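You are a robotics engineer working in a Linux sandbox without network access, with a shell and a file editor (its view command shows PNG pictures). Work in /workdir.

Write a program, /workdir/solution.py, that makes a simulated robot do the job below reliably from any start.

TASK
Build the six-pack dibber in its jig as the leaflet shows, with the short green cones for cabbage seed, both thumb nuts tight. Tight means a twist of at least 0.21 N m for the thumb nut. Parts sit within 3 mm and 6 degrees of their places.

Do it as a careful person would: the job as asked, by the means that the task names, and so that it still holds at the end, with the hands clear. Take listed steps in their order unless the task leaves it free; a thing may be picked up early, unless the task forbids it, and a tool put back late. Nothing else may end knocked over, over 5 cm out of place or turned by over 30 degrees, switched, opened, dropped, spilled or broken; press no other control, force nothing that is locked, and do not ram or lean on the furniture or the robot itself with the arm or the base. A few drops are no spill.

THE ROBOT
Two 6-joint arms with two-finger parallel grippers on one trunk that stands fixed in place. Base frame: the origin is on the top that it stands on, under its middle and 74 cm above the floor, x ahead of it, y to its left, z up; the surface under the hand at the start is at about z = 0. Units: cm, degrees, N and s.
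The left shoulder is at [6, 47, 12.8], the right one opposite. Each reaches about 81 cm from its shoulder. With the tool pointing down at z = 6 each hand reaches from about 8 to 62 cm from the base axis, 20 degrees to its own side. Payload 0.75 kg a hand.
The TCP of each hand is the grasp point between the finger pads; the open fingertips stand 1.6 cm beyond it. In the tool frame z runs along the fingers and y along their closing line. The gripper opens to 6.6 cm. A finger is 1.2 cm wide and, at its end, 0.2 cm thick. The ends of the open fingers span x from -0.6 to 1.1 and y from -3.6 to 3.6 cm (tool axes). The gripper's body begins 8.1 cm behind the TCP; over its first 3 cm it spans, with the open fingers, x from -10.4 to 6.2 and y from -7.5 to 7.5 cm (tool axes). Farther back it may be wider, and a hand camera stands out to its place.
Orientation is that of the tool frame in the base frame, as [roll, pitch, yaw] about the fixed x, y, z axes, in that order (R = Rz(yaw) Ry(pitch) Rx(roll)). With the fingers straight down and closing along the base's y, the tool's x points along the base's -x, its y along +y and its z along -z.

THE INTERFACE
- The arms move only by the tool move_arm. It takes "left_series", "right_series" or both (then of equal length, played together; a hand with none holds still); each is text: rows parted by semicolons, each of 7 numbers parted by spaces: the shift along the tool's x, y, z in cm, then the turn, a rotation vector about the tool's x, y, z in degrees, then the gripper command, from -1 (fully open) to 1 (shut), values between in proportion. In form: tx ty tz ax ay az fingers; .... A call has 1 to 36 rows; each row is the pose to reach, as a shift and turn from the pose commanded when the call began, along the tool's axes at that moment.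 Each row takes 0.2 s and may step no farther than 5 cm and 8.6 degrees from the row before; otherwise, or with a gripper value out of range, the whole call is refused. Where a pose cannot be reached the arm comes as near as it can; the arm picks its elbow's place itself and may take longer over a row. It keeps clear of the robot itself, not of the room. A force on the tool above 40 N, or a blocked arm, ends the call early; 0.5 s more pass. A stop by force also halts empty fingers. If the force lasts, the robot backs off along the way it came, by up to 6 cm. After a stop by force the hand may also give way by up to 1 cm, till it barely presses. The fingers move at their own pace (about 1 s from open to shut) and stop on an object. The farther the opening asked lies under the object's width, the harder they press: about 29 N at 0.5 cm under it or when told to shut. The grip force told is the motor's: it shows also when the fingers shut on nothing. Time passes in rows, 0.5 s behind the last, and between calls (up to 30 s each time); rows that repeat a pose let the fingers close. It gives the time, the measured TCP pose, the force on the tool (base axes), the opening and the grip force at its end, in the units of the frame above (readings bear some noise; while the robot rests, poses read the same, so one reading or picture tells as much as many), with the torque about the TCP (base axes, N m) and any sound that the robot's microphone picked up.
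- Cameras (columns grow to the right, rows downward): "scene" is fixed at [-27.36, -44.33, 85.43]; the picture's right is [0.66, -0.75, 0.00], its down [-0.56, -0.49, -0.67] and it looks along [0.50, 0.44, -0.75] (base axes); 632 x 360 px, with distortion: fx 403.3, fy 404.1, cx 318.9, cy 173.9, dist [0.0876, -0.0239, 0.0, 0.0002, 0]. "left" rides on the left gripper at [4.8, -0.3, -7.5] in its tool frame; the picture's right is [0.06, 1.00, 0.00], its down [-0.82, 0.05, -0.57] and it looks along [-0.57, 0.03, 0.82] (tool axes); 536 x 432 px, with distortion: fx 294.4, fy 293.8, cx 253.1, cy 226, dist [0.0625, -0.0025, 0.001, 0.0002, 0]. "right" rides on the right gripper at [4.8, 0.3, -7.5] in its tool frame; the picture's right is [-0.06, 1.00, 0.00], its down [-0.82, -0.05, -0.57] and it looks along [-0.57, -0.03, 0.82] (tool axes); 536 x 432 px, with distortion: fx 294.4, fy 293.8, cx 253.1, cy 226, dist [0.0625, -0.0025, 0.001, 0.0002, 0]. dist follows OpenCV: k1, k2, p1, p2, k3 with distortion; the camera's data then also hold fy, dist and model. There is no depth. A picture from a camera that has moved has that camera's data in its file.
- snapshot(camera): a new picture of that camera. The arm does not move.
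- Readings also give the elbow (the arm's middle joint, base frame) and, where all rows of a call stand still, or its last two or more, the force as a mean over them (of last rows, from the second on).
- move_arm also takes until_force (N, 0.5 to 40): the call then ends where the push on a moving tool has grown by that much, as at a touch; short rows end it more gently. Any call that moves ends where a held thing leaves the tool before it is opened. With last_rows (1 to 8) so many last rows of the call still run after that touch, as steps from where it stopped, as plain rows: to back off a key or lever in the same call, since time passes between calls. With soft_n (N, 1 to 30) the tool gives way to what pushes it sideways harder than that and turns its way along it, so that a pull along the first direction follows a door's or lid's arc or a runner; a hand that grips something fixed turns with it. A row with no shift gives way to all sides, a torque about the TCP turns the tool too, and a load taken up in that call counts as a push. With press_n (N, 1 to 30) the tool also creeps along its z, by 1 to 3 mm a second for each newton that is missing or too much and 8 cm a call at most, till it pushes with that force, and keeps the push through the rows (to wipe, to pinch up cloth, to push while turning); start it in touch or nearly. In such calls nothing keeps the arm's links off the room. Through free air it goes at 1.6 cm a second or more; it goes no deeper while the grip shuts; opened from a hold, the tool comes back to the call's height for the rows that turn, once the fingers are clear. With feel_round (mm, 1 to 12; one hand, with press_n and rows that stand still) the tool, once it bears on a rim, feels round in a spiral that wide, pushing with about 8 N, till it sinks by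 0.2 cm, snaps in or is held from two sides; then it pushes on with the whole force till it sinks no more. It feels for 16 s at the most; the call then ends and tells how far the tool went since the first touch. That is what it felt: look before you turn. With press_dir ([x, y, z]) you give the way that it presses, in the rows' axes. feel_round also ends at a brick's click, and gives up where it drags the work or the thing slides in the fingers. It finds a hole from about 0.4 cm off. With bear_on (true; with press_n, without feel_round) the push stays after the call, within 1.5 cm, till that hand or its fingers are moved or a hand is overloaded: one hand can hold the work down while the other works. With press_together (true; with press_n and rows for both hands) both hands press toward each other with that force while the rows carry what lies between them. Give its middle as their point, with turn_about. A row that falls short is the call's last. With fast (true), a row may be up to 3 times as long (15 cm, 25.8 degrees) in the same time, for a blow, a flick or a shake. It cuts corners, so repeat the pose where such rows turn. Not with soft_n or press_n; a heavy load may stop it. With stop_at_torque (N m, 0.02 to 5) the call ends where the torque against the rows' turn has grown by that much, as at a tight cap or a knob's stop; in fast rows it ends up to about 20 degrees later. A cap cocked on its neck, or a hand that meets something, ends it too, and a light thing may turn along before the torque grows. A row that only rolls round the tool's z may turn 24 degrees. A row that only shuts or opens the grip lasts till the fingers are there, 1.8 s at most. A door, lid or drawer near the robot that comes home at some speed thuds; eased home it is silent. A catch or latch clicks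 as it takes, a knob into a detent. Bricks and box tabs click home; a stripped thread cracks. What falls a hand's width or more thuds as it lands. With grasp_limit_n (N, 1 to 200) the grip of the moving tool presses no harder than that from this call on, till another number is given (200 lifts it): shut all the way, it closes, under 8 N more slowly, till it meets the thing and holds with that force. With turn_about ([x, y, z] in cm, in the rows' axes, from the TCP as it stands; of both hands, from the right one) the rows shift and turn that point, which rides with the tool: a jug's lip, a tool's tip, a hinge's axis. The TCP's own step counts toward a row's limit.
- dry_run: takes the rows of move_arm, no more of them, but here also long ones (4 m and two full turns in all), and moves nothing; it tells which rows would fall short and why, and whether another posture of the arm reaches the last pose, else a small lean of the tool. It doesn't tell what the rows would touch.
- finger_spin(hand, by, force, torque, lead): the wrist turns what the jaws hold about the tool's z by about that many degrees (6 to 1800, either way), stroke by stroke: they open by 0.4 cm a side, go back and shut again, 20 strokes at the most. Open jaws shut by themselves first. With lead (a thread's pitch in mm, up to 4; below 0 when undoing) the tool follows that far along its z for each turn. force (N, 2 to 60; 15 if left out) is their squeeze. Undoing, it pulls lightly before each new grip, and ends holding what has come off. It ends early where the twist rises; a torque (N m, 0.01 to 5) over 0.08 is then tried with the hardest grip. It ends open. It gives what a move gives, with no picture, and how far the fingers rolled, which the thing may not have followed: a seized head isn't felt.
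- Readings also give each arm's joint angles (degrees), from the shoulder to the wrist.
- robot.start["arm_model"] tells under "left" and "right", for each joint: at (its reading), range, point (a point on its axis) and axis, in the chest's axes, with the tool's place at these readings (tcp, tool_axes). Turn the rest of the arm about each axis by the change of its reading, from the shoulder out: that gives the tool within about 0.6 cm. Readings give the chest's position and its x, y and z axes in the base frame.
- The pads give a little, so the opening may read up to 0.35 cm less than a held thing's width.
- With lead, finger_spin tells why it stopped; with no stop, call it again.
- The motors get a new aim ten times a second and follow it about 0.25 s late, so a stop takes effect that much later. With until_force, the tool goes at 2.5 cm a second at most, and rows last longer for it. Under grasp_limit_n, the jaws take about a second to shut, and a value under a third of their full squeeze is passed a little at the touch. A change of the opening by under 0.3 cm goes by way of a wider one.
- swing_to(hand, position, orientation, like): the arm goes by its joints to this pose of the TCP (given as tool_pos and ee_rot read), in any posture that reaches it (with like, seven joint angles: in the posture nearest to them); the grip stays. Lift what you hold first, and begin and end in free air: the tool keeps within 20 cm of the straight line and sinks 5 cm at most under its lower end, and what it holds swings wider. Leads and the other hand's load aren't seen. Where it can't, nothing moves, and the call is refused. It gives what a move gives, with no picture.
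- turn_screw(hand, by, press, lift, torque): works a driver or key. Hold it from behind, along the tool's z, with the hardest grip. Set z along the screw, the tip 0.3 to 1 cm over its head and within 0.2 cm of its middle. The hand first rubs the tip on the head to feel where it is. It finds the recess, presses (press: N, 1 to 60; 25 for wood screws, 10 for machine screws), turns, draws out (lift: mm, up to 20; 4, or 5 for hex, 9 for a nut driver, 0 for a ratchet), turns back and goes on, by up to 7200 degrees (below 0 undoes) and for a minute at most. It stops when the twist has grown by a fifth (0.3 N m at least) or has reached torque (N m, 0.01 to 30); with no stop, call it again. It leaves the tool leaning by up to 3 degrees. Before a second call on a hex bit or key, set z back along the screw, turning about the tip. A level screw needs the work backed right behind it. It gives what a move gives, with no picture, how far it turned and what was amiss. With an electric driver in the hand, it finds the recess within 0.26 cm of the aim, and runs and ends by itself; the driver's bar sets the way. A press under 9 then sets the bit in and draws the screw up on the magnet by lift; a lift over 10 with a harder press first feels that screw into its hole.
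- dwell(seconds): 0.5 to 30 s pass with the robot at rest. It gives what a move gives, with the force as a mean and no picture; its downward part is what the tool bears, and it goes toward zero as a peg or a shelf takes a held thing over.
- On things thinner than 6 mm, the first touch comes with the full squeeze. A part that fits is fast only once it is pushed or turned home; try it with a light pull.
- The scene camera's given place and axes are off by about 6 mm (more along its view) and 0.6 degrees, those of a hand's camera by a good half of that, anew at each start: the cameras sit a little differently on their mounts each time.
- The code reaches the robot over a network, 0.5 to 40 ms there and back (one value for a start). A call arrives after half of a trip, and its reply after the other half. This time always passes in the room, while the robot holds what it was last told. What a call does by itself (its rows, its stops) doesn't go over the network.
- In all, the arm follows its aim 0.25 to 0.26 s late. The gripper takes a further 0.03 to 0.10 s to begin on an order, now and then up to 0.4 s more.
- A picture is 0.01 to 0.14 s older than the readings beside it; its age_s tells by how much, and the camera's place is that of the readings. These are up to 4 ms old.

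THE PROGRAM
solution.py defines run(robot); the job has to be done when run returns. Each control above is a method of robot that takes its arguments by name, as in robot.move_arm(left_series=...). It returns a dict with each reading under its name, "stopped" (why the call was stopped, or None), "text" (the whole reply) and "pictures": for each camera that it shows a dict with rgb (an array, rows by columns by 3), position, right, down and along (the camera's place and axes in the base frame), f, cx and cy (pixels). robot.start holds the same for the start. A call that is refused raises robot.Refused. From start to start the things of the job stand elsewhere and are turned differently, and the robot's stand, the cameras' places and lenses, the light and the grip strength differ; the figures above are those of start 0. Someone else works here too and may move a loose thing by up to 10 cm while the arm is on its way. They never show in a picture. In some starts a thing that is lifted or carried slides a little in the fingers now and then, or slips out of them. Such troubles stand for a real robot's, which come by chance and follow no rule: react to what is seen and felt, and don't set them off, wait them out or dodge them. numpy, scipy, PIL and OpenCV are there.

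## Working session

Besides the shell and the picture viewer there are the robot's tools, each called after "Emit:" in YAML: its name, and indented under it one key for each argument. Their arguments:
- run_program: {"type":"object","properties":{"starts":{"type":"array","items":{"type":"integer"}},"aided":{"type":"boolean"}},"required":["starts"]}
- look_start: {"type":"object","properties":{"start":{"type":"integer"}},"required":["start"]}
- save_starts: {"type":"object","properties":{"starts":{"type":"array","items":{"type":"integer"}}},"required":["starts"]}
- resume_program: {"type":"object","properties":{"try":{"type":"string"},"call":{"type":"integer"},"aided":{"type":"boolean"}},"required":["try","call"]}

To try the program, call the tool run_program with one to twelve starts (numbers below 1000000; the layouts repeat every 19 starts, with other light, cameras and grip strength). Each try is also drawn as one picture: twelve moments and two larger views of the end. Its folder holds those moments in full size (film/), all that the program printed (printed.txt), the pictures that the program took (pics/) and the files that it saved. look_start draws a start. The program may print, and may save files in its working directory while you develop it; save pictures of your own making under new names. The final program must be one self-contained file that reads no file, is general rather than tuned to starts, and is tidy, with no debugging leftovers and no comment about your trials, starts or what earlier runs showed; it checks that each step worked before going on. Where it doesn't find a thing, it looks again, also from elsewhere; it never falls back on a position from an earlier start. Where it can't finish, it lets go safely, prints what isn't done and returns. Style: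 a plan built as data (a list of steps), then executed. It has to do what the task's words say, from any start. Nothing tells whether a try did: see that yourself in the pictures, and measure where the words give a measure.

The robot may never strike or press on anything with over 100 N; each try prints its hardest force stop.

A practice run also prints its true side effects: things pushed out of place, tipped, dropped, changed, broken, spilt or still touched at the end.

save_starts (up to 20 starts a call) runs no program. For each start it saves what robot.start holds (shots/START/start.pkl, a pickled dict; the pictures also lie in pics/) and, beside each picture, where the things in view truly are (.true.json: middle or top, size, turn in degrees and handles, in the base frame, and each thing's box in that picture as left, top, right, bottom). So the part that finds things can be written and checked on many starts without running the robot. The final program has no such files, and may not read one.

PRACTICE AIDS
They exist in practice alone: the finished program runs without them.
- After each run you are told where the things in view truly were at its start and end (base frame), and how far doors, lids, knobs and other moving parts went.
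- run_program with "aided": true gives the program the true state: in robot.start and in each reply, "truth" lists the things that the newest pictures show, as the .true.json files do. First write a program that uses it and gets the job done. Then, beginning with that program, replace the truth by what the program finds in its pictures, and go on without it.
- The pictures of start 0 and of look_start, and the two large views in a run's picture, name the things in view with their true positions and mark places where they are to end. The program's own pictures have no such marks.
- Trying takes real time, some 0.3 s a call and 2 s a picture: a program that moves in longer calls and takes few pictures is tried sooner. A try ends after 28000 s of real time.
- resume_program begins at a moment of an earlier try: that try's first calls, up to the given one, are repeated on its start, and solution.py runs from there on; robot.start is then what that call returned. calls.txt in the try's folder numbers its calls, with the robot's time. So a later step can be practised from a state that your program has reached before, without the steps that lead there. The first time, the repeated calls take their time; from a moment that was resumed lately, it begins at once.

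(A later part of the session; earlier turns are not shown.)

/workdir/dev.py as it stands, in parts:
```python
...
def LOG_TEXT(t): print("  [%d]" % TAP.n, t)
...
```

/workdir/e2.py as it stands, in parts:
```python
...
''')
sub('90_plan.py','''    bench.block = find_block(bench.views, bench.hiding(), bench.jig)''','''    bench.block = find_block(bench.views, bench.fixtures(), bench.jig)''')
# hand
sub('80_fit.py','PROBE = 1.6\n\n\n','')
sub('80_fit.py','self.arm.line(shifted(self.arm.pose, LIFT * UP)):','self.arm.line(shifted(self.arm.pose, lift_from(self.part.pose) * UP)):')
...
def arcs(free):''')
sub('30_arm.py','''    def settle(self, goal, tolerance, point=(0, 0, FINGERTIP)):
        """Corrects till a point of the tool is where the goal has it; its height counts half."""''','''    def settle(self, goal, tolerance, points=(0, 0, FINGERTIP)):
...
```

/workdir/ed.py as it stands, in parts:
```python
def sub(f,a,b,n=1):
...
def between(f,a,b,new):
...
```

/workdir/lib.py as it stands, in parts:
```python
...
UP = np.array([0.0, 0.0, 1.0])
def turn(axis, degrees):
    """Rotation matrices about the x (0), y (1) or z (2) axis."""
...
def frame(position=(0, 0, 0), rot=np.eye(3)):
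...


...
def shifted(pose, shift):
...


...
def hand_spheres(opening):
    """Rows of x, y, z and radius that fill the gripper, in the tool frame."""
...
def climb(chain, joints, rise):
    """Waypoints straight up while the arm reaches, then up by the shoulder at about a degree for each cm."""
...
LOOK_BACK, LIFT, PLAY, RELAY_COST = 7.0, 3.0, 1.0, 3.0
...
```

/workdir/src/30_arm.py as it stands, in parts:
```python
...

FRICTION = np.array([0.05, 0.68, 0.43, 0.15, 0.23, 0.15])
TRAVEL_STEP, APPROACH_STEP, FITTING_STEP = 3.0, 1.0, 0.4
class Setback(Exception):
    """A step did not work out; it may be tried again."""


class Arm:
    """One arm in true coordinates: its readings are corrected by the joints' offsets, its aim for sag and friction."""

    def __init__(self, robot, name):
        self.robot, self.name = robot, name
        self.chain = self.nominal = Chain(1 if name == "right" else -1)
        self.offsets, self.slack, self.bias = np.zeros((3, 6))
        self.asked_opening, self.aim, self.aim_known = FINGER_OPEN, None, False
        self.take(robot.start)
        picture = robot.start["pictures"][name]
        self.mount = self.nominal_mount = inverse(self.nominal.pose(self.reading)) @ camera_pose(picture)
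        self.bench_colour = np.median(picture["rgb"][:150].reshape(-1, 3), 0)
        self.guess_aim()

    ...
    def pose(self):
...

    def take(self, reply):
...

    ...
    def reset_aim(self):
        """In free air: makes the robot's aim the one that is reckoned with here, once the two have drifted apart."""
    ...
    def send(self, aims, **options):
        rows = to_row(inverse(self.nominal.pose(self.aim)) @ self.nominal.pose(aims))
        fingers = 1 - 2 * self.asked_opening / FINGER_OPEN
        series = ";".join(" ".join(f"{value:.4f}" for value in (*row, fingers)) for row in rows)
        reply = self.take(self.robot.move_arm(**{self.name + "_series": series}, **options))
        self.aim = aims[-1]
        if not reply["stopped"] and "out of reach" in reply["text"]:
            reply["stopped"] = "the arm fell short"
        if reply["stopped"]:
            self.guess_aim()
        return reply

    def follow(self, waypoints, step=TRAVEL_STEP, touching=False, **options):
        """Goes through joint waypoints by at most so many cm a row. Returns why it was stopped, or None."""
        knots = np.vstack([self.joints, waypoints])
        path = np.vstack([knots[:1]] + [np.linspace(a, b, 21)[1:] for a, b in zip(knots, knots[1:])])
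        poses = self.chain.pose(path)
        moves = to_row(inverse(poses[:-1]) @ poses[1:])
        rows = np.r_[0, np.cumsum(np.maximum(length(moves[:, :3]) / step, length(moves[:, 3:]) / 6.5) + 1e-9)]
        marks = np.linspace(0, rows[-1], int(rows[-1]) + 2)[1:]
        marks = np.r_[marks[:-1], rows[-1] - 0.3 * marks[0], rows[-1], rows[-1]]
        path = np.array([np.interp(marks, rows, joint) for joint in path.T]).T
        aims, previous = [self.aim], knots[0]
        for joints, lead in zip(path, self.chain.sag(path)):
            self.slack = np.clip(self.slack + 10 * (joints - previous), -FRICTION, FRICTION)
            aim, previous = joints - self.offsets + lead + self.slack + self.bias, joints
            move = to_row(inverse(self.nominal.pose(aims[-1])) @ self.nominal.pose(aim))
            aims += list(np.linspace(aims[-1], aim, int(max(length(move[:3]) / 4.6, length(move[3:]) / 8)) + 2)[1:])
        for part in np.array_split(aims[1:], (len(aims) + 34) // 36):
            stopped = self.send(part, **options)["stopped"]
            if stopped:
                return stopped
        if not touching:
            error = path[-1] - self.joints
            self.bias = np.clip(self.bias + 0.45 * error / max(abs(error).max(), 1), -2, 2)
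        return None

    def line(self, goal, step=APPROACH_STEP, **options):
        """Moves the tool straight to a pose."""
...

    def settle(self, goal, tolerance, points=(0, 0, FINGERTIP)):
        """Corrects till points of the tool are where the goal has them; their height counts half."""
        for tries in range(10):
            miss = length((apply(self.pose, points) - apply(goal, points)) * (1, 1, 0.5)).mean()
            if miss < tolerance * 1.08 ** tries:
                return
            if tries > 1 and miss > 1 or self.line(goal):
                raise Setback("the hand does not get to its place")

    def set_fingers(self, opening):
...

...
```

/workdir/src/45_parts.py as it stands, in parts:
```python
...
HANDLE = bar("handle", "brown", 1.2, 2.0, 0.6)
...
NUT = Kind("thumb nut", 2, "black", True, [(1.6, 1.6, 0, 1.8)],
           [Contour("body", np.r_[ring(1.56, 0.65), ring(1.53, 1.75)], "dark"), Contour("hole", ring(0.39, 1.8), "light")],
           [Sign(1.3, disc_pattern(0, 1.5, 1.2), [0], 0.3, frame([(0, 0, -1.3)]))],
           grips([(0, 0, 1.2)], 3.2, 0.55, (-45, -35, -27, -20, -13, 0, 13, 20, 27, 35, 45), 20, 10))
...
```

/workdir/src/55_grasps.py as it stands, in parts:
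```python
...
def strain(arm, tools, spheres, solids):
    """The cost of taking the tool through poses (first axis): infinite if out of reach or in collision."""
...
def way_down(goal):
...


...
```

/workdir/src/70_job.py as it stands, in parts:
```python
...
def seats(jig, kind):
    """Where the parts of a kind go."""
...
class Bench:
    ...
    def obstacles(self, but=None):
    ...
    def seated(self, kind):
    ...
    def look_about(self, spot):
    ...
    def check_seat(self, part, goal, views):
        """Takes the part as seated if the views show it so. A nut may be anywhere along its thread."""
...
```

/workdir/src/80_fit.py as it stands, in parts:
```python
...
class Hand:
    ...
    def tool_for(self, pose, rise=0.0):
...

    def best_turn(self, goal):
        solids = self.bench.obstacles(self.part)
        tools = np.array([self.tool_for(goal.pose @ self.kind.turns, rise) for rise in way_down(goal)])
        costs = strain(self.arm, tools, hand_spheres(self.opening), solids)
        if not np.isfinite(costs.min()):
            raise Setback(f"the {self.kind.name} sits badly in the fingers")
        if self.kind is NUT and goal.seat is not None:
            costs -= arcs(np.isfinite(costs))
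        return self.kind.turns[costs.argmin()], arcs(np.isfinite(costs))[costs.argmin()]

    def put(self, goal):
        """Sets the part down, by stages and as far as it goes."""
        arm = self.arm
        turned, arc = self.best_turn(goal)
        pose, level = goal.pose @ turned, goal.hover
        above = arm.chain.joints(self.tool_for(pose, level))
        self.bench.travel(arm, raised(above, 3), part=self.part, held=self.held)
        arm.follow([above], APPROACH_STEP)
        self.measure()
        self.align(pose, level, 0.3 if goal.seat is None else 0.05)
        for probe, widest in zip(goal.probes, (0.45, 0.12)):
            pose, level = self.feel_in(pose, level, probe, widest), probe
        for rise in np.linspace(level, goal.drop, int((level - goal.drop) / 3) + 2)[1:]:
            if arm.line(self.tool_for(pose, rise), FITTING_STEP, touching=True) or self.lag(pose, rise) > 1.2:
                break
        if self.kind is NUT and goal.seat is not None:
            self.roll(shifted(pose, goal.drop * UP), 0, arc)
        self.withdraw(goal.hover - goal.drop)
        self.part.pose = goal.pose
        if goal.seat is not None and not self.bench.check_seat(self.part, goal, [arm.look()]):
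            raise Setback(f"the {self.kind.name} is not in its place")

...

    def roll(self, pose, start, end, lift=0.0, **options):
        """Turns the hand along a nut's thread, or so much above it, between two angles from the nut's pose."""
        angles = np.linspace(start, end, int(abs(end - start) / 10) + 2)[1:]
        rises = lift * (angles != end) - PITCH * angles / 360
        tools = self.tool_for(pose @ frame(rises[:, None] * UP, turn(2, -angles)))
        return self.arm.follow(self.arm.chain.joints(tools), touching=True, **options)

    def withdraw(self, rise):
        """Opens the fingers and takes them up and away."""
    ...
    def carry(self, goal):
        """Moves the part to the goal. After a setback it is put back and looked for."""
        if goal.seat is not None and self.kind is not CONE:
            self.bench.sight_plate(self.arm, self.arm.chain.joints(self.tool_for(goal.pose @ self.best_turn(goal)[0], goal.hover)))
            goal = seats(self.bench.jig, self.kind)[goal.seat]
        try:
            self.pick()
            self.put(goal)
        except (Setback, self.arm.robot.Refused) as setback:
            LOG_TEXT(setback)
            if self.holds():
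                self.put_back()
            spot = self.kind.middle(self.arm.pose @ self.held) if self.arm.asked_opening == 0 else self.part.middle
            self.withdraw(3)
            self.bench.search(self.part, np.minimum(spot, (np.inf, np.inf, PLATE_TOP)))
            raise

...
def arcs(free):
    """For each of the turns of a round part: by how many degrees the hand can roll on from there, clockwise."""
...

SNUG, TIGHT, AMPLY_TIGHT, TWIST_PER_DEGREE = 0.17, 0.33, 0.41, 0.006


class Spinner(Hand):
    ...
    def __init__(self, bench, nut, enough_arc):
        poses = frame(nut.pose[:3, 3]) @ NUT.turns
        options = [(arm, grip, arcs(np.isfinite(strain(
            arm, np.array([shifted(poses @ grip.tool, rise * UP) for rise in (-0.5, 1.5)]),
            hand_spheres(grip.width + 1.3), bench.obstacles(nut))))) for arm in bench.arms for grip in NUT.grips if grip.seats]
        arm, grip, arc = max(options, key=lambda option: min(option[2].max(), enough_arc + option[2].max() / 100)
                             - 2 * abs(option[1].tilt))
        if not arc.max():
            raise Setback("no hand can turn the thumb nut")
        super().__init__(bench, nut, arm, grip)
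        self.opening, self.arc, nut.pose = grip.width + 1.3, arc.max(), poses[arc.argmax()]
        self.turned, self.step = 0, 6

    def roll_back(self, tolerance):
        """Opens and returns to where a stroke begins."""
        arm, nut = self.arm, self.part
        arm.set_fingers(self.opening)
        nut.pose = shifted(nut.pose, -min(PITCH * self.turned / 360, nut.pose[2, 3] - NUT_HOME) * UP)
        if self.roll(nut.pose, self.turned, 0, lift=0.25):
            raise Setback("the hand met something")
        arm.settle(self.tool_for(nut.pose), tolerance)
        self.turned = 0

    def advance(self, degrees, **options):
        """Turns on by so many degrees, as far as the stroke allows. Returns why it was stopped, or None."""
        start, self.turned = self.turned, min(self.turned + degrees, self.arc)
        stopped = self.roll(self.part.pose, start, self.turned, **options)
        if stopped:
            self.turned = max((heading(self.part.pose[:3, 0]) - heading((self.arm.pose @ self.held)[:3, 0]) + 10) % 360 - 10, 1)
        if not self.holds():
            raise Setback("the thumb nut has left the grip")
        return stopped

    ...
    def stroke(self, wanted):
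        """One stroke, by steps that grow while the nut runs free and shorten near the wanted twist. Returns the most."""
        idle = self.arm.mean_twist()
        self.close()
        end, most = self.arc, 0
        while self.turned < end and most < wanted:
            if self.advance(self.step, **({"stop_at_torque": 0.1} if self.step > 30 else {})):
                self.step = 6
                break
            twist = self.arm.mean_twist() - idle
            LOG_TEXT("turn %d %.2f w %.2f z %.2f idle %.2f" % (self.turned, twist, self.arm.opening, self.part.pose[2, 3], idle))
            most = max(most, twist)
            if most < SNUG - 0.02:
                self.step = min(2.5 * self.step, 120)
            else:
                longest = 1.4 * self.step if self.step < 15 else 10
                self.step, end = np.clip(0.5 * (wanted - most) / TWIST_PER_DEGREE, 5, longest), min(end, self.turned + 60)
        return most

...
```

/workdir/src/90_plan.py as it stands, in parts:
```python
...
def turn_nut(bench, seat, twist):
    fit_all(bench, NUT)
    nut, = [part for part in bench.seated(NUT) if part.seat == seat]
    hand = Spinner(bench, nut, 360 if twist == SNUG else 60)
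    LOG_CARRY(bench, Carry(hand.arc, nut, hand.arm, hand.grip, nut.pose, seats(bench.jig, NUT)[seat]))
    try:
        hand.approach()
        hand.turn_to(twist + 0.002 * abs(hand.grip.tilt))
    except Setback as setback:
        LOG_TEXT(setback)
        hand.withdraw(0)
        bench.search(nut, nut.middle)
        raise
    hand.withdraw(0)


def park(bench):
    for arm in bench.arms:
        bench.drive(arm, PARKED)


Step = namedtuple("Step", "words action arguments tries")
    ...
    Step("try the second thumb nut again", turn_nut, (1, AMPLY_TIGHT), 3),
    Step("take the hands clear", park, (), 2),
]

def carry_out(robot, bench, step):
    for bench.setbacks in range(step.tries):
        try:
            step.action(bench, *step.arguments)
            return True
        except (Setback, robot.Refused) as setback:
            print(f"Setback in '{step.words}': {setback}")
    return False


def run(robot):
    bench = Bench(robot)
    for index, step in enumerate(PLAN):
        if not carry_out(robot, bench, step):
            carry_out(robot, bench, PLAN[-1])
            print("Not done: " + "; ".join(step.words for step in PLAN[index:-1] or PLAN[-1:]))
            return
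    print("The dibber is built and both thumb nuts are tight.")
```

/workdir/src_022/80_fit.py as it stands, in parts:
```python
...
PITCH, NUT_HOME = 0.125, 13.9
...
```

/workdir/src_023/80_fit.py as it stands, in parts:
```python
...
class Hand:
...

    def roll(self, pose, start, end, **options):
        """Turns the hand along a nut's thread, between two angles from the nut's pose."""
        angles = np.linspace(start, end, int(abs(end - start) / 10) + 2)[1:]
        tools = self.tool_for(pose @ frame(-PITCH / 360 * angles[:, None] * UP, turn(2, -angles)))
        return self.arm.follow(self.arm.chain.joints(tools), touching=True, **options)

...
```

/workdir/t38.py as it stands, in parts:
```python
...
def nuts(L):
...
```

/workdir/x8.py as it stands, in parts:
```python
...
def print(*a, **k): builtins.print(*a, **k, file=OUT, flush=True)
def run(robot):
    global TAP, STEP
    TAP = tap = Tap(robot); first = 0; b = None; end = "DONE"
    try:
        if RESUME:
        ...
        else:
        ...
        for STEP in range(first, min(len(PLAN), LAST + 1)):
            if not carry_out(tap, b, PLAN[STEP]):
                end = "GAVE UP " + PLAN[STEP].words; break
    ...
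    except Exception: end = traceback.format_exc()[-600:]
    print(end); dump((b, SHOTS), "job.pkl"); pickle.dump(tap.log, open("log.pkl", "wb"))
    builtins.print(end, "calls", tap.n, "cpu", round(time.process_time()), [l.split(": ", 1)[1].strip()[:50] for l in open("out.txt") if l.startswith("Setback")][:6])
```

```bash
cd /workdir && cp -r src src_024b && cat > e3.py <<'E'
from ed import *
sub('30_arm.py','FRICTION = np.array([0.05, 0.68, 0.43, 0.15, 0.23, 0.15])','FRICTION = np.array([0.05, 0.62, 0.39, 0.14, 0.2, 0.13])')
sub('30_arm.py','''    """A step did not work out; it may be tried again."""
''','''    """A step did not work out; it may be tried again."""


MISHAPS = (Setback, ValueError, IndexError, cv2.error)
''')
sub('30_arm.py','''        self.offsets, self.slack, self.bias = np.zeros((3, 6))
''','''        self.offsets, self.slack, self.bias, self.friction = *np.zeros((3, 6)), FRICTION
''')
sub('30_arm.py','''        reply = self.take(self.robot.move_arm(**{self.name + "_series": series}, **options))
''','''        try:
            reply = self.take(self.robot.move_arm(**{self.name + "_series": series}, **options))
        except self.robot.Refused as refusal:
            raise Setback(f"a move was refused: {refusal}") from refusal
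''')
sub('30_arm.py','aims, previous = [self.aim], knots[0]','aims, previous, old_slack = [self.aim], knots[0], self.slack')
sub('30_arm.py','-FRICTION, FRICTION)','-self.friction, self.friction)')
between('30_arm.py','''            error = path[-1] - self.joints
''','''        return None
''','''            error = (path[-1] - self.joints) / max(abs(path[-1] - self.joints).max(), 1)
            reversal = (self.slack - old_slack) / self.friction * (rows[-1] < 1)
            self.bias = np.clip(self.bias + 0.45 * error, -2, 2)
            self.friction = np.clip(self.friction + 0.08 * error * reversal, 0.5 * FRICTION, 1.15 * FRICTION)
''')
sub('30_arm.py','''            if miss < tolerance * 1.08 ** tries:
''','''            TRIES.append((tries, tolerance, miss, self.name, self.friction))
            if miss < tolerance * 1.08 ** tries:
''')
# higher release where the part sits deeper in the fingers
between('80_fit.py','    def best_turn(self, goal):','''        pose, level = goal.pose @ turned''','''    def best_turn(self, goal):
        """How to turn the part at the goal, how far the hand can roll on from there, and at what height to let go."""
        solids = self.bench.obstacles(self.part)
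        for drop in goal.drop + np.array([0, 0.25, 0.5, 0.8]):
            tools = np.array([self.tool_for(goal.pose @ self.kind.turns, rise) for rise in way_down(goal._replace(drop=drop))])
            costs = strain(self.arm, tools, hand_spheres(self.opening), solids)
            if np.isfinite(costs.min()):
                rolls = arcs(np.isfinite(costs))
                best = (costs - rolls * (self.kind is NUT and goal.seat is not None)).argmin()
                return self.kind.turns[best], rolls[best], drop
        raise Setback(f"the {self.kind.name} cannot be set down as it sits in the fingers")

    def put(self, goal):
        """Sets the part down, by stages and as far as it goes."""
        arm = self.arm
        turned, arc, drop = self.best_turn(goal)
''')
sub('80_fit.py','np.linspace(level, goal.drop, int((level - goal.drop) / 3) + 2)','np.linspace(level, drop, int((level - drop) / 3) + 2)')
sub('80_fit.py','self.roll(shifted(pose, goal.drop * UP), 0, arc)','self.roll(shifted(pose, drop * UP), 0, arc)')
sub('80_fit.py','self.withdraw(goal.hover - goal.drop)','self.withdraw(goal.hover - drop)')
between('80_fit.py','    def roll(self, pose','        return self.arm.follow(','''    def roll(self, pose, start, end, **options):
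        """Turns the hand along a nut's thread, between two angles from the nut's pose."""
        angles = np.linspace(start, end, int(abs(end - start) / 10) + 2)[1:]
        tools = self.tool_for(pose @ frame(-PITCH * angles[:, None] / 360 * UP, turn(2, -angles)))
''')
between('80_fit.py','    def roll_back(self, tolerance):','    def advance(','''    def roll_back(self, tolerance):
        """Opens and returns to where a stroke begins, over the nut so that the fingers cannot catch on the handle."""
        arm, nut = self.arm, self.part
        arm.set_fingers(self.opening)
        arm.line(shifted(arm.pose, OVER_NUT * UP))
        arm.reset_aim()
        nut.pose = shifted(nut.pose, -min(PITCH * self.turned / 360, nut.pose[2, 3] - NUT_HOME) * UP)
        if self.roll(shifted(nut.pose, OVER_NUT * UP), self.turned, 0):
            raise Setback("the hand met something")
        arm.settle(self.tool_for(nut.pose, OVER_NUT), 0.25)
        arm.line(self.tool_for(nut.pose))
        arm.settle(self.tool_for(nut.pose), tolerance)
        self.turned = 0

''')
sub('80_fit.py','0.17, 0.33, 0.41, 0.006\n','0.17, 0.33, 0.41, 0.006\nOVER_NUT = 1.6\n')
sub('80_fit.py','for rise in (-0.5, 1.5)','for rise in (-0.5, OVER_NUT)')
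between('80_fit.py','            if self.advance(self.step, **','            twist = self.arm.mean','''            if self.advance(self.step):
                raise Setback("the hand met something")
''')
sub('80_fit.py','min(2.5 * self.step, 120)','min(2.5 * self.step, 42)')
sub('80_fit.py','except (Setback, self.arm.robot.Refused) as setback:','except MISHAPS as setback:')
sub('90_plan.py','''    except Setback as setback:
        LOG_TEXT(setback)
        hand.withdraw(0)''','''    except MISHAPS as setback:
        LOG_TEXT(setback)
        hand.withdraw(0)''')
sub('90_plan.py','''def park(bench):
''','''def inspect(bench):
    """A last look at the handle and the nuts."""
    for part in bench.seated(HANDLE) + bench.seated(NUT):
        views = bench.look_about(part.middle)
        if not bench.check_seat(part, seats(bench.jig, part.kind)[part.seat], views) or part.pose[2, 3] > NUT_HOME + 0.3:
            raise Setback(f"the {part.kind.name} does not sit as it should")


def let_go(bench):
    """Sets down whatever a hand still holds, right where it is."""
    for arm in bench.arms:
        if arm.asked_opening == 0 and arm.opening > 0.5:
            with suppress(*MISHAPS):
                arm.line(shifted(arm.pose, min(3 - arm.pose[2, 3], 0) * UP), FITTING_STEP, touching=True, until_force=15)
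                arm.set_fingers(arm.opening + PLAY)
                arm.follow(climb(arm.chain, arm.joints, 8), APPROACH_STEP)


def park(bench):
''')
sub('90_plan.py','''    Step("take the hands clear"''','''    Step("look the dibber over", inspect, (), 2),
    Step("take the hands clear"''')
between('90_plan.py','def carry_out(robot','def run(','''def carry_out(bench, step):
    for bench.setbacks in range(step.tries):
        try:
            step.action(bench, *step.arguments)
            return True
        except MISHAPS as setback:
            print(f"Setback in '{step.words}': {setback}")
            LOG_ERROR(setback)
            let_go(bench)
    return False


''')
sub('90_plan.py','carry_out(robot, bench','carry_out(bench',2)
E
python e3.py && sed -i 's/carry_out(tap, b/carry_out(b/; s/dump((b, SHOTS), "job.pkl");/dump((b, SHOTS), "job.pkl"); pickle.dump(TRIES, open("tries.pkl", "wb"));/' x8.py && cat >> dev.py <<'E'
TRIES = []; Arm.friction = FRICTION
def LOG_ERROR(e):
    if not isinstance(e, Setback): print("ERROR", traceback.format_exc()[-900:])
E
grep -n "for bench.setbacks" src/90_plan.py; echo 'RESUME=None; LAST=99' > r.py; ./build.sh dev.py r.py x8.py; python -c "import solution"; rm -f out.txt
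```

```text
134:    for bench.setbacks in range(step.tries):
```

Emit:
run_program:
  starts: [26,28,29,30,31,36,37,39,40,41,42,43]
  aided: true

```text
start 26: the program ran to its end; ended at 1649 s after 981 calls; force stops 0; side effects: none; picture: runs/025_start26/film.png
truly, at the start (base frame, cm): short cone middle [38.1, 28.3, 2.0], turned 126.0 degrees; short cone middle [22.0, -7.4, 2.0], turned 50.0 degrees; short cone middle [20.6, -15.3, 2.0], turned -5.0 degrees; short cone middle [21.0, 26.5, 2.0], turned 91.0 degrees; short cone middle [18.5, 7.7, 2.0], turned -88.0 degrees; short cone middle [39.0, 17.9, 2.0], turned 26.0 degrees; keeper plate middle [17.0, -29.3, 0.6], turned -59.0 degrees; dibber handle middle [28.9, -32.6, 1.0], turned -98.0 degrees; spacer middle [47.2, -27.2, 2.0], turned 43.0 degrees; spacer middle [60.3, -29.5, 2.0], turned -126.0 degrees; thumb nut middle [46.3, -7.4, 0.9], turned -24.0 degrees; thumb nut middle [46.7, -20.9, 0.9], turned -178.0 degrees; dibber plate middle [30.0, -5.0, 9.7], turned -90.0 degrees; long cone middle [25.6, 24.3, 4.1], turned -90.0 degrees; cone block middle [28.0, 22.0, 3.1], turned -90.0 degrees; long cone middle [30.4, 28.9, 4.1], turned -90.0 degrees
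truly, at the end (base frame, cm): short cone middle [27.9, -0.8, 4.7], turned -69.0 degrees; short cone middle [27.9, -4.9, 4.7], turned -46.0 degrees; keeper plate middle [30.0, -4.9, 7.3], turned -91.0 degrees; dibber handle middle [30.1, -4.9, 12.9], turned -91.0 degrees; spacer middle [30.1, 2.5, 9.9], turned 57.0 degrees; spacer middle [29.9, -12.3, 9.9], turned 67.0 degrees; thumb nut middle [30.1, 2.4, 14.8], turned -59.0 degrees; thumb nut middle [29.9, -12.4, 14.7], turned 129.0 degrees; long cone middle [30.4, 28.9, 4.1], turned -90.0 degrees; long cone middle [25.6, 24.3, 4.1], turned -90.0 degrees; cone block middle [28.0, 22.0, 3.1], turned -90.0 degrees
DONE calls 981 cpu 72 ['the short cone is not in its place', 'the short cone is not where it was']

start 28: the program ran to its end; ended at 1815 s after 1201 calls; force stops 0; side effects: none; picture: runs/025_start28/film.png
truly, at the start (base frame, cm): short cone middle [35.1, 10.3, 2.0], turned -137.0 degrees; short cone middle [47.8, 29.4, 2.0], turned 167.0 degrees; short cone middle [51.4, 17.6, 2.0], turned 3.0 degrees; short cone middle [26.0, 12.7, 2.0], turned -60.0 degrees; short cone middle [27.5, 24.1, 2.0], turned 115.0 degrees; short cone middle [36.1, 35.1, 2.0], turned -107.0 degrees; keeper plate middle [21.5, -15.9, 0.6], turned 128.0 degrees; dibber handle middle [29.1, -40.8, 1.0], turned -163.0 degrees; spacer middle [40.5, -31.6, 2.0], turned -65.0 degrees; spacer middle [48.5, -0.9, 2.0], turned -37.0 degrees; thumb nut middle [50.3, -20.2, 0.9], turned -148.0 degrees; thumb nut middle [43.1, -23.0, 0.9], turned 115.0 degrees; dibber plate middle [40.0, -5.0, 9.7], turned -90.0 degrees; long cone middle [35.6, 26.8, 4.1], turned -88.0 degrees; cone block middle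 [38.1, 24.5, 3.1], turned -88.0 degrees; long cone middle [40.3, 31.5, 4.1], turned -88.0 degrees
truly, at the end (base frame, cm): short cone middle [37.9, -5.0, 4.7], turned -102.0 degrees; short cone middle [37.8, -8.9, 4.7], turned 0.0 degrees; short cone middle [38.0, -0.9, 4.7], turned -178.0 degrees; keeper plate middle [40.0, -4.9, 7.3], turned -91.0 degrees; dibber handle middle [40.1, -4.9, 12.9], turned 89.0 degrees; spacer middle [39.9, -12.3, 9.9], turned 24.0 degrees; spacer middle [40.1, 2.5, 9.9], turned -55.0 degrees; thumb nut middle [40.1, 2.4, 14.8], turned -101.0 degrees; thumb nut middle [39.9, -12.4, 14.7], turned 138.0 degrees; long cone middle [40.3, 31.5, 4.1], turned -88.0 degrees; long cone middle [35.6, 26.8, 4.1], turned -88.0 degrees; cone block middle [38.1, 24.5, 3.1], turned -88.0 degrees
DONE calls 1201 cpu 48 ['the handle has left the grip']

start 29: the program ran to its end; ended at 2522 s after 1379 calls; force stops 0; side effects: none; picture: runs/025_start29/film.png
truly, at the start (base frame, cm): short cone middle [22.0, 27.8, 2.0], turned 18.0 degrees; short cone middle [27.8, 33.2, 2.0], turned -44.0 degrees; short cone middle [35.2, 7.7, 2.0], turned -3.0 degrees; short cone middle [46.3, 15.1, 2.0], turned 35.0 degrees; short cone middle [18.9, 16.5, 2.0], turned 120.0 degrees; short cone middle [25.2, 17.6, 2.0], turned -100.0 degrees; keeper plate middle [23.0, -34.4, 0.6], turned 156.0 degrees; dibber handle middle [44.3, -29.1, 1.0], turned -99.0 degrees; spacer middle [46.4, -13.5, 2.0], turned -68.0 degrees; spacer middle [19.6, -12.7, 2.0], turned -41.0 degrees; thumb nut middle [12.9, -9.2, 0.9], turned -75.0 degrees; thumb nut middle [26.7, -48.3, 0.9], turned 166.0 degrees; long cone middle [35.3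, 18.4, 4.1], turned -67.0 degrees; cone block middle [38.4, 17.2, 3.1], turned -67.0 degrees; dibber plate middle [35.0, -10.0, 9.7], turned -90.0 degrees; long cone middle [38.0, 24.5, 4.1], turned -67.0 degrees
truly, at the end (base frame, cm): short cone middle [32.9, -10.0, 4.7], turned 105.0 degrees; short cone middle [32.9, -14.2, 4.7], turned -76.0 degrees; short cone middle [37.1, -14.2, 4.7], turned -163.0 degrees; short cone middle [32.9, -6.0, 4.7], turned 102.0 degrees; short cone middle [37.1, -5.9, 4.7], turned 126.0 degrees; short cone middle [37.0, -10.1, 4.7], turned -171.0 degrees; keeper plate middle [35.1, -10.1, 7.3], turned 90.0 degrees; dibber handle middle [44.3, -29.1, 1.0], turned -99.0 degrees; spacer middle [35.0, -17.6, 9.9], turned -10.0 degrees; spacer middle [6.9, -13.9, 0.9], turned -49.0 degrees; thumb nut middle [12.9, -9.2, 0.9], turned -75.0 degrees; thumb nut middle [26.7, -48.3, 0.9], turned 166.0 degrees; leaflet middle [63.1, -15.5, 13.3], turned -95.0 degrees; long cone middle [38.0, 24.5, 4.1], turned -67.0 degrees; dibber plate middle [35.0, -10.1, 9.7], turned -90.0 degrees; long cone middle [35.3, 18.4, 4.1], turned -67.0 degrees
GAVE UP slide the two spacers onto the studs calls 1379 cpu 119 ['stopped in row 19 (right hand): the held thing lef', 'the keeper plate does not go into its place', 'the keeper plate is not where it was', 'the keeper plate is not where it was', 'the keeper plate is not where it was', 'the keeper plate does not go into its place']

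start 30: the program ran to its end; ended at 1488 s after 938 calls; force stops 0; side effects: none; picture: runs/025_start30/film.png
truly, at the start (base frame, cm): short cone middle [42.0, 26.3, 2.0], turned -43.0 degrees; short cone middle [46.2, -2.9, 2.0], turned 86.0 degrees; short cone middle [24.3, -24.3, 0.8], turned 46.0 degrees; short cone middle [43.1, 19.3, 2.0], turned -123.0 degrees; short cone middle [20.1, 19.4, 2.0], turned -98.0 degrees; short cone middle [23.6, 14.7, 2.0], turned 52.0 degrees; keeper plate middle [44.8, -35.0, 0.6], turned 90.0 degrees; dibber handle middle [30.8, -36.7, 1.0], turned -104.0 degrees; spacer middle [13.8, -17.7, 2.0], turned 129.0 degrees; spacer middle [42.6, -7.4, 2.0], turned 55.0 degrees; thumb nut middle [45.3, 8.9, 0.9], turned -17.0 degrees; thumb nut middle [5.6, -29.0, 0.9], turned -17.0 degrees; long cone middle [30.6, 19.3, 4.1], turned -90.0 degrees; cone block middle [33.0, 17.0, 3.1], turned -90.0 degrees; long cone middle [35.4, 23.9, 4.1], turned -90.0 degrees; dibber plate middle [35.0, -10.0, 9.7], turned -90.0 degrees
truly, at the end (base frame, cm): keeper plate middle [35.0, -10.0, 7.3], turned 89.0 degrees; dibber handle middle [35.0, -10.1, 12.9], turned -91.0 degrees; spacer middle [35.2, -2.7, 9.9], turned 173.0 degrees; spacer middle [34.9, -17.4, 9.9], turned 157.0 degrees; thumb nut middle [35.1, -2.7, 14.8], turned -47.0 degrees; thumb nut middle [34.9, -17.5, 14.7], turned -72.0 degrees; long cone middle [35.4, 23.9, 4.1], turned -90.0 degrees; long cone middle [30.6, 19.3, 4.1], turned -90.0 degrees; cone block middle [33.0, 17.0, 3.1], turned -90.0 degrees
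DONE calls 938 cpu 48 []

start 31: the program ran to its end; ended at 2920 s after 2147 calls; force stops 0; side effects: none; picture: runs/025_start31/film.png
truly, at the start (base frame, cm): short cone middle [31.5, 34.1, 2.0], turned 157.0 degrees; short cone middle [50.2, 21.3, 2.0], turned 94.0 degrees; short cone middle [28.2, 12.3, 2.0], turned -121.0 degrees; short cone middle [32.1, -4.3, 2.0], turned -145.0 degrees; short cone middle [30.5, 20.9, 2.0], turned 115.0 degrees; short cone middle [46.7, 11.6, 2.0], turned 51.0 degrees; keeper plate middle [31.8, -29.5, 0.6], turned 82.0 degrees; dibber handle middle [39.9, -35.4, 1.0], turned -91.0 degrees; spacer middle [14.0, -24.0, 2.0], turned -15.0 degrees; thumb nut middle [49.0, 18.8, 0.9], turned 57.0 degrees; thumb nut middle [24.3, -11.3, 0.9], turned -176.0 degrees; dibber plate middle [40.0, -5.0, 9.7], turned -90.0 degrees; long cone middle [34.9, 25.2, 4.1], turned -92.0 degrees; cone block middle [37.2, 22.8, 3.1], turned -92.0 degrees; long cone middle [39.8, 29.6, 4.1], turned -92.0 degrees; leaflet middle [66.7, -7.5, 13.3], turned -88.0 degrees
truly, at the end (base frame, cm): short cone middle [38.0, -5.1, 4.7], turned 127.0 degrees; short cone middle [38.0, -9.0, 4.7], turned -76.0 degrees; short cone middle [37.9, -0.9, 4.7], turned 104.0 degrees; keeper plate middle [40.0, -5.1, 7.3], turned 90.0 degrees; dibber handle middle [40.0, -5.0, 12.9], turned 89.0 degrees; spacer middle [40.0, 2.4, 9.9], turned 19.0 degrees; spacer middle [39.9, -12.4, 9.9], turned 65.0 degrees; thumb nut middle [40.1, 2.3, 14.8], turned 112.0 degrees; thumb nut middle [39.9, -12.5, 14.8], turned 60.0 degrees; long cone middle [39.8, 29.6, 4.1], turned -92.0 degrees; long cone middle [34.9, 25.2, 4.1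], turned -92.0 degrees; cone block middle [37.2, 22.8, 3.1], turned -92.0 degrees
DONE calls 2147 cpu 83 ['the short cone is not where it was', 'the keeper plate does not go into its place', 'the keeper plate does not go into its place', 'the handle does not go into its place', 'the handle does not go into its place']

start 36: the program ran to its end; ended at 1959 s after 1185 calls; force stops 0; side effects: none; picture: runs/025_start36/film.png
truly, at the start (base frame, cm): short cone middle [30.3, 34.2, 2.0], turned -91.0 degrees; short cone middle [30.6, -3.5, 2.0], turned -127.0 degrees; short cone middle [51.6, 19.2, 2.0], turned 35.0 degrees; short cone middle [32.0, 4.6, 2.0], turned 31.0 degrees; short cone middle [46.2, 25.4, 2.0], turned -132.0 degrees; keeper plate middle [16.8, -27.3, 0.6], turned -37.0 degrees; dibber handle middle [19.5, -2.5, 1.0], turned 45.0 degrees; spacer middle [54.3, -21.0, 2.0], turned -119.0 degrees; spacer middle [30.2, -25.6, 2.0], turned -137.0 degrees; thumb nut middle [29.8, -17.7, 0.9], turned 169.0 degrees; thumb nut middle [50.4, 10.6, 0.9], turned -112.0 degrees; dibber plate middle [40.0, 5.0, 9.7], turned -90.0 degrees; long cone middle [35.6, 34.3, 4.1], turned -90.0 degrees; cone block middle [38.0, 32.0, 3.1], turned -90.0 degrees; long cone middle [40.4, 38.9, 4.1], turned -90.0 degrees; leaflet middle [68.7, -0.9, 13.3], turned -88.0 degrees
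truly, at the end (base frame, cm): short cone middle [38.0, 1.0, 4.7], turned -149.0 degrees; short cone middle [38.0, 5.1, 4.7], turned -44.0 degrees; short cone middle [37.9, 9.1, 4.7], turned -104.0 degrees; keeper plate middle [40.0, 5.0, 7.3], turned 89.0 degrees; dibber handle middle [40.0, 5.0, 12.9], turned 89.0 degrees; spacer middle [40.1, 12.4, 9.9], turned -145.0 degrees; spacer middle [39.9, -2.3, 9.9], turned -114.0 degrees; thumb nut middle [39.9, -2.4, 14.8], turned 171.0 degrees; thumb nut middle [40.1, 12.4, 14.8], turned -52.0 degrees; long cone middle [40.4, 38.9, 4.1], turned -90.0 degrees; long cone middle [35.6, 34.3, 4.1], turned -90.0 degrees; cone block middle [38.0, 32.0, 3.1], turned -90.0 degrees
DONE calls 1185 cpu 60 ['the spacer sits badly in the fingers', 'the spacer sits badly in the fingers', 'the spacer sits badly in the fingers', 'the spacer sits badly in the fingers', 'the spacer sits badly in the fingers', 'the spacer sits badly in the fingers']

start 37: the program ran to its end; ended at 2010 s after 1240 calls; force stops 0; side effects: none; picture: runs/025_start37/film.png
truly, at the start (base frame, cm): short cone middle [29.8, 28.0, 2.0], turned 144.0 degrees; short cone middle [51.0, 30.4, 2.0], turned -160.0 degrees; short cone middle [38.6, 18.1, 2.0], turned -75.0 degrees; short cone middle [45.9, 29.6, 2.0], turned 112.0 degrees; short cone middle [38.4, 46.6, 2.0], turned 173.0 degrees; short cone middle [27.3, 34.8, 2.0], turned -155.0 degrees; keeper plate middle [31.6, -31.9, 0.6], turned 118.0 degrees; dibber handle middle [46.1, -32.2, 1.0], turned 112.0 degrees; spacer middle [27.4, 3.0, 2.0], turned -29.0 degrees; spacer middle [16.5, -4.3, 2.0], turned -27.0 degrees; thumb nut middle [26.1, 9.1, 0.9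], turned -34.0 degrees; thumb nut middle [30.5, -12.5, 0.9], turned 1.0 degrees; long cone middle [33.9, 33.4, 4.1], turned -88.0 degrees; dibber plate middle [40.0, 5.0, 9.7], turned -90.0 degrees; cone block middle [36.4, 31.2, 3.1], turned -88.0 degrees; long cone middle [38.6, 38.2, 4.1], turned -88.0 degrees
truly, at the end (base frame, cm): short cone middle [42.0, 0.9, 4.7], turned 63.0 degrees; short cone middle [42.1, 9.1, 4.7], turned -76.0 degrees; short cone middle [42.0, 5.0, 4.7], turned 164.0 degrees; keeper plate middle [40.0, 5.0, 7.3], turned -91.0 degrees; dibber handle middle [40.0, 5.0, 12.9], turned -91.0 degrees; spacer middle [40.1, 12.4, 9.9], turned -16.0 degrees; spacer middle [39.9, -2.4, 9.8], turned -39.0 degrees; thumb nut middle [40.1, 12.4, 14.8], turned -103.0 degrees; thumb nut middle [39.9, -2.4, 14.7], turned -83.0 degrees; long cone middle [38.6, 38.2, 4.1], turned -88.0 degrees; long cone middle [33.9, 33.5, 4.1], turned -88.0 degrees; cone block middle [36.4, 31.2, 3.1], turned -88.0 degrees
DONE calls 1240 cpu 119 ['a short cone had to be pushed out into the open', 'a short cone had to be pushed out into the open', 'the handle is not where it was']

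start 39: the program ran to its end; ended at 1567 s after 898 calls; force stops 1, the hardest at 40 N; side effects: none; picture: runs/025_start39/film.png
truly, at the start (base frame, cm): short cone middle [37.6, 29.4, 2.0], turned 10.0 degrees; short cone middle [42.0, 11.2, 2.0], turned 45.0 degrees; short cone middle [13.5, 12.6, 2.0], turned 81.0 degrees; short cone middle [36.4, 20.2, 1.7], turned 63.0 degrees; short cone middle [22.3, 10.7, 2.0], turned 136.0 degrees; short cone middle [33.3, -17.2, 2.0], turned 102.0 degrees; keeper plate middle [47.3, -29.6, 0.6], turned -82.0 degrees; dibber handle middle [37.4, -33.2, 1.0], turned 71.0 degrees; spacer middle [12.5, -15.2, 2.0], turned 139.0 degrees; spacer middle [17.6, -2.3, 2.0], turned 143.0 degrees; thumb nut middle [38.9, 22.0, 0.9], turned 117.0 degrees; thumb nut middle [28.2, -43.1, 0.9], turned -137.0 degrees; dibber plate middle [30.0, -5.0, 9.7], turned -90.0 degrees; long cone middle [25.6, 24.3, 4.1], turned -90.0 degrees; cone block middle [28.0, 22.0, 3.1], turned -90.0 degrees; long cone middle [30.4, 28.9, 4.1], turned -90.0 degrees
truly, at the end (base frame, cm): short cone middle [28.0, -0.9, 4.7], turned 75.0 degrees; short cone middle [28.0, -5.0, 4.7], turned 123.0 degrees; keeper plate middle [30.0, -5.0, 7.3], turned -91.0 degrees; dibber handle middle [30.0, -5.0, 12.9], turned 89.0 degrees; spacer middle [30.0, -12.4, 9.9], turned -158.0 degrees; spacer middle [30.1, 2.4, 9.9], turned 161.0 degrees; thumb nut middle [30.1, 2.4, 14.8], turned -108.0 degrees; thumb nut middle [29.9, -12.4, 14.8], turned 38.0 degrees; long cone middle [30.4, 28.9, 4.1], turned -90.0 degrees; long cone middle [25.6, 24.3, 4.1], turned -90.0 degrees; cone block middle [28.0, 22.0, 3.1], turned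 -90.0 degrees
DONE calls 898 cpu 107 []

start 40: the program ran to its end; ended at 1806 s after 1179 calls; force stops 0; side effects: none; picture: runs/025_start40/film.png
truly, at the start (base frame, cm): short cone middle [37.7, 8.5, 2.0], turned -110.0 degrees; short cone middle [15.0, 6.5, 2.0], turned 90.0 degrees; short cone middle [25.8, 4.4, 1.4], turned 33.0 degrees; short cone middle [34.2, 28.7, 2.0], turned -59.0 degrees; short cone middle [42.3, -5.7, 2.0], turned 104.0 degrees; short cone middle [19.8, -6.8, 2.0], turned 146.0 degrees; keeper plate middle [21.8, -41.4, 0.6], turned -97.0 degrees; dibber handle middle [36.7, -48.2, 1.0], turned 49.0 degrees; spacer middle [11.3, -21.3, 2.0], turned -166.0 degrees; thumb nut middle [18.7, 2.1, 0.9], turned 179.0 degrees; thumb nut middle [20.9, -24.9, 0.9], turned 101.0 degrees; long cone middle [25.6, 19.3, 4.1], turned -90.0 degrees; dibber plate middle [30.0, -10.0, 9.7], turned -90.0 degrees; cone block middle [28.0, 17.0, 3.1], turned -90.0 degrees; long cone middle [30.4, 23.9, 4.1], turned -90.0 degrees; leaflet middle [57.6, -9.7, 13.3], turned -86.0 degrees
truly, at the end (base frame, cm): keeper plate middle [30.0, -10.0, 7.3], turned -91.0 degrees; dibber handle middle [30.1, -10.0, 12.9], turned 89.0 degrees; spacer middle [30.1, -2.6, 9.9], turned 130.0 degrees; spacer middle [29.9, -17.4, 9.9], turned -113.0 degrees; thumb nut middle [30.1, -2.6, 14.8], turned 72.0 degrees; thumb nut middle [29.9, -17.5, 14.7], turned -20.0 degrees; long cone middle [30.4, 23.9, 4.1], turned -90.0 degrees; long cone middle [25.6, 19.3, 4.1], turned -90.0 degrees; cone block middle [28.0, 17.0, 3.1], turned -90.0 degrees; dibber plate middle [30.0, -10.0, 9.7], turned -91.0 degrees
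DONE calls 1179 cpu 59 ['the keeper plate did not come along', 'the thumb nut sits badly in the fingers']

start 41: the program ran to its end; ended at 1749 s after 735 calls; force stops 0; side effects: none; picture: runs/025_start41/film.png
truly, at the start (base frame, cm): short cone middle [3.1, 21.7, 2.0], turned 162.0 degrees; short cone middle [25.0, 16.0, 2.0], turned 54.0 degrees; short cone middle [-1.2, 16.2, 2.0], turned -166.0 degrees; short cone middle [6.0, 33.3, 2.0], turned 170.0 degrees; short cone middle [25.4, -5.6, 2.0], turned -109.0 degrees; short cone middle [4.3, 8.4, 2.0], turned -77.0 degrees; keeper plate middle [36.5, -36.9, 0.6], turned -40.0 degrees; dibber handle middle [13.1, -32.5, 1.0], turned -59.0 degrees; spacer middle [-7.2, -8.5, 2.0], turned 49.0 degrees; spacer middle [1.5, -13.3, 2.0], turned 124.0 degrees; thumb nut middle [24.9, -19.6, 0.9], turned -31.0 degrees; thumb nut middle [25.3, 3.8, 0.9], turned -170.0 degrees; leaflet middle [39.6, -0.9, 13.3], turned -92.0 degrees; long cone middle [15.4, 28.9, 4.1], turned -90.0 degrees; cone block middle [13.0, 22.0, 3.1], turned -90.0 degrees; dibber plate middle [15.0, -5.0, 9.7], turned -90.0 degrees
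truly, at the end (base frame, cm): short cone middle [-16.8, 26.3, 2.0], turned -129.0 degrees; short cone middle [12.9, -9.1, 4.7], turned 89.0 degrees; short cone middle [17.0, -5.0, 4.7], turned -75.0 degrees; short cone middle [13.0, -5.1, 4.7], turned -46.0 degrees; short cone middle [12.9, -0.9, 4.7], turned -111.0 degrees; short cone middle [17.1, -1.0, 4.7], turned -120.0 degrees; keeper plate middle [36.5, -36.9, 0.6], turned -40.0 degrees; dibber handle middle [13.1, -32.5, 1.0], turned -59.0 degrees; spacer middle [-7.2, -8.5, 2.0], turned 49.0 degrees; spacer middle [1.5, -13.3, 2.0], turned 124.0 degrees; thumb nut middle [24.9, -19.6, 0.9], turned -31.0 degrees; thumb nut middle [25.3, 3.8, 0.9], turned -170.0 degrees; leaflet middle [39.6, -0.9, 13.3], turned -92.0 degrees; long cone middle [10.6, 24.3, 4.1], turned -90.0 degrees; cone block middle [13.0, 22.0, 3.1], turned -90.0 degrees; dibber plate middle [15.0, -5.1, 9.7], turned -90.0 degrees
GAVE UP set the six short green cones in the plate calls 735 cpu 166 ['the short cone is not where it was', 'a short cone had to be pushed out into the open', 'a short cone had to be pushed out into the open', 'a short cone had to be pushed out into the open', 'the short cone is not where it was', 'a short cone had to be pushed out into the open']

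start 42: the program ran to its end; ended at 2051 s after 1333 calls; force stops 0; side effects: none; picture: runs/025_start42/film.png
truly, at the start (base frame, cm): short cone middle [40.1, 35.9, 2.0], turned -138.0 degrees; short cone middle [35.3, 13.6, 2.0], turned 128.0 degrees; short cone middle [35.1, 37.5, 2.0], turned -147.0 degrees; short cone middle [22.7, 22.5, 2.0], turned -109.0 degrees; short cone middle [50.9, -8.9, 2.0], turned 164.0 degrees; short cone middle [50.6, 3.3, 2.0], turned -38.0 degrees; keeper plate middle [12.9, -17.1, 0.6], turned -95.0 degrees; dibber handle middle [30.3, -40.2, 1.0], turned 131.0 degrees; spacer middle [61.5, -29.9, 2.0], turned -34.0 degrees; spacer middle [33.7, -23.6, 2.0], turned 93.0 degrees; thumb nut middle [51.2, -1.6, 0.9], turned 97.0 degrees; thumb nut middle [27.0, -6.9, 0.9], turned -8.0 degrees; long cone middle [36.7, 22.6, 4.1], turned -72.0 degrees; dibber plate middle [40.0, -5.0, 9.7], turned -90.0 degrees; long cone middle [39.9, 28.5, 4.1], turned -72.0 degrees; cone block middle [39.7, 21.2, 3.1], turned -72.0 degrees
truly, at the end (base frame, cm): short cone middle [37.8, -9.0, 4.7], turned -144.0 degrees; short cone middle [37.8, -5.0, 4.7], turned -148.0 degrees; short cone middle [37.8, -0.9, 4.7], turned 22.0 degrees; keeper plate middle [39.9, -4.9, 7.3], turned 90.0 degrees; dibber handle middle [40.0, -4.9, 12.9], turned -90.0 degrees; spacer middle [39.9, 2.5, 9.9], turned 6.0 degrees; spacer middle [39.9, -12.3, 9.9], turned -158.0 degrees; thumb nut middle [39.9, 2.4, 14.8], turned 107.0 degrees; thumb nut middle [39.9, -12.4, 14.7], turned -29.0 degrees; long cone middle [39.9, 28.5, 4.1], turned -72.0 degrees; long cone middle [36.7, 22.6, 4.1], turned -72.0 degrees;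 cone block middle [39.7, 21.2, 3.1], turned -72.0 degrees
DONE calls 1333 cpu 56 ['the thumb nut sits badly in the fingers', 'the thumb nut sits badly in the fingers', 'the thumb nut sits badly in the fingers']

start 43: the program ran to its end; ended at 1941 s after 1268 calls; force stops 0; side effects: none; picture: runs/025_start43/film.png
truly, at the start (base frame, cm): short cone middle [26.2, 3.1, 2.0], turned -178.0 degrees; short cone middle [40.8, 36.9, 2.0], turned -48.0 degrees; short cone middle [44.7, 22.4, 2.0], turned -90.0 degrees; short cone middle [25.1, -1.0, 2.0], turned -125.0 degrees; short cone middle [43.4, 10.0, 2.0], turned 150.0 degrees; keeper plate middle [12.1, -21.8, 0.6], turned -35.0 degrees; dibber handle middle [48.4, -39.3, 1.0], turned -179.0 degrees; spacer middle [26.0, -8.7, 2.0], turned 30.0 degrees; spacer middle [50.3, -31.0, 2.0], turned -174.0 degrees; thumb nut middle [23.1, 1.7, 0.9], turned -12.0 degrees; thumb nut middle [30.7, 1.7, 0.9], turned 141.0 degrees; dibber plate middle [40.0, -5.0, 9.7], turned -90.0 degrees; long cone middle [35.6, 24.3, 4.1], turned -90.0 degrees; cone block middle [38.0, 22.0, 3.1], turned -90.0 degrees; long cone middle [40.4, 28.9, 4.1], turned -90.0 degrees; leaflet middle [61.8, 4.5, 13.3], turned -78.0 degrees
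truly, at the end (base frame, cm): short cone middle [38.0, -0.9, 4.7], turned 115.0 degrees; short cone middle [37.9, -5.0, 4.7], turned 50.0 degrees; short cone middle [38.0, -8.9, 4.7], turned 133.0 degrees; keeper plate middle [40.1, -4.9, 7.3], turned 89.0 degrees; dibber handle middle [40.0, -5.0, 12.9], turned -91.0 degrees; spacer middle [40.1, 2.5, 9.9], turned 51.0 degrees; spacer middle [39.9, -12.3, 9.9], turned -82.0 degrees; thumb nut middle [40.1, 2.4, 14.8], turned 107.0 degrees; thumb nut middle [39.9, -12.4, 14.7], turned 9.0 degrees; long cone middle [40.4, 28.9, 4.1], turned -90.0 degrees; long cone middle [35.6, 24.3, 4.1], turned -90.0 degrees; cone block middle [38.0, 22.0, 3.1], turned -90.0 degrees
DONE calls 1268 cpu 79 ['the short cone is not where it was']
```

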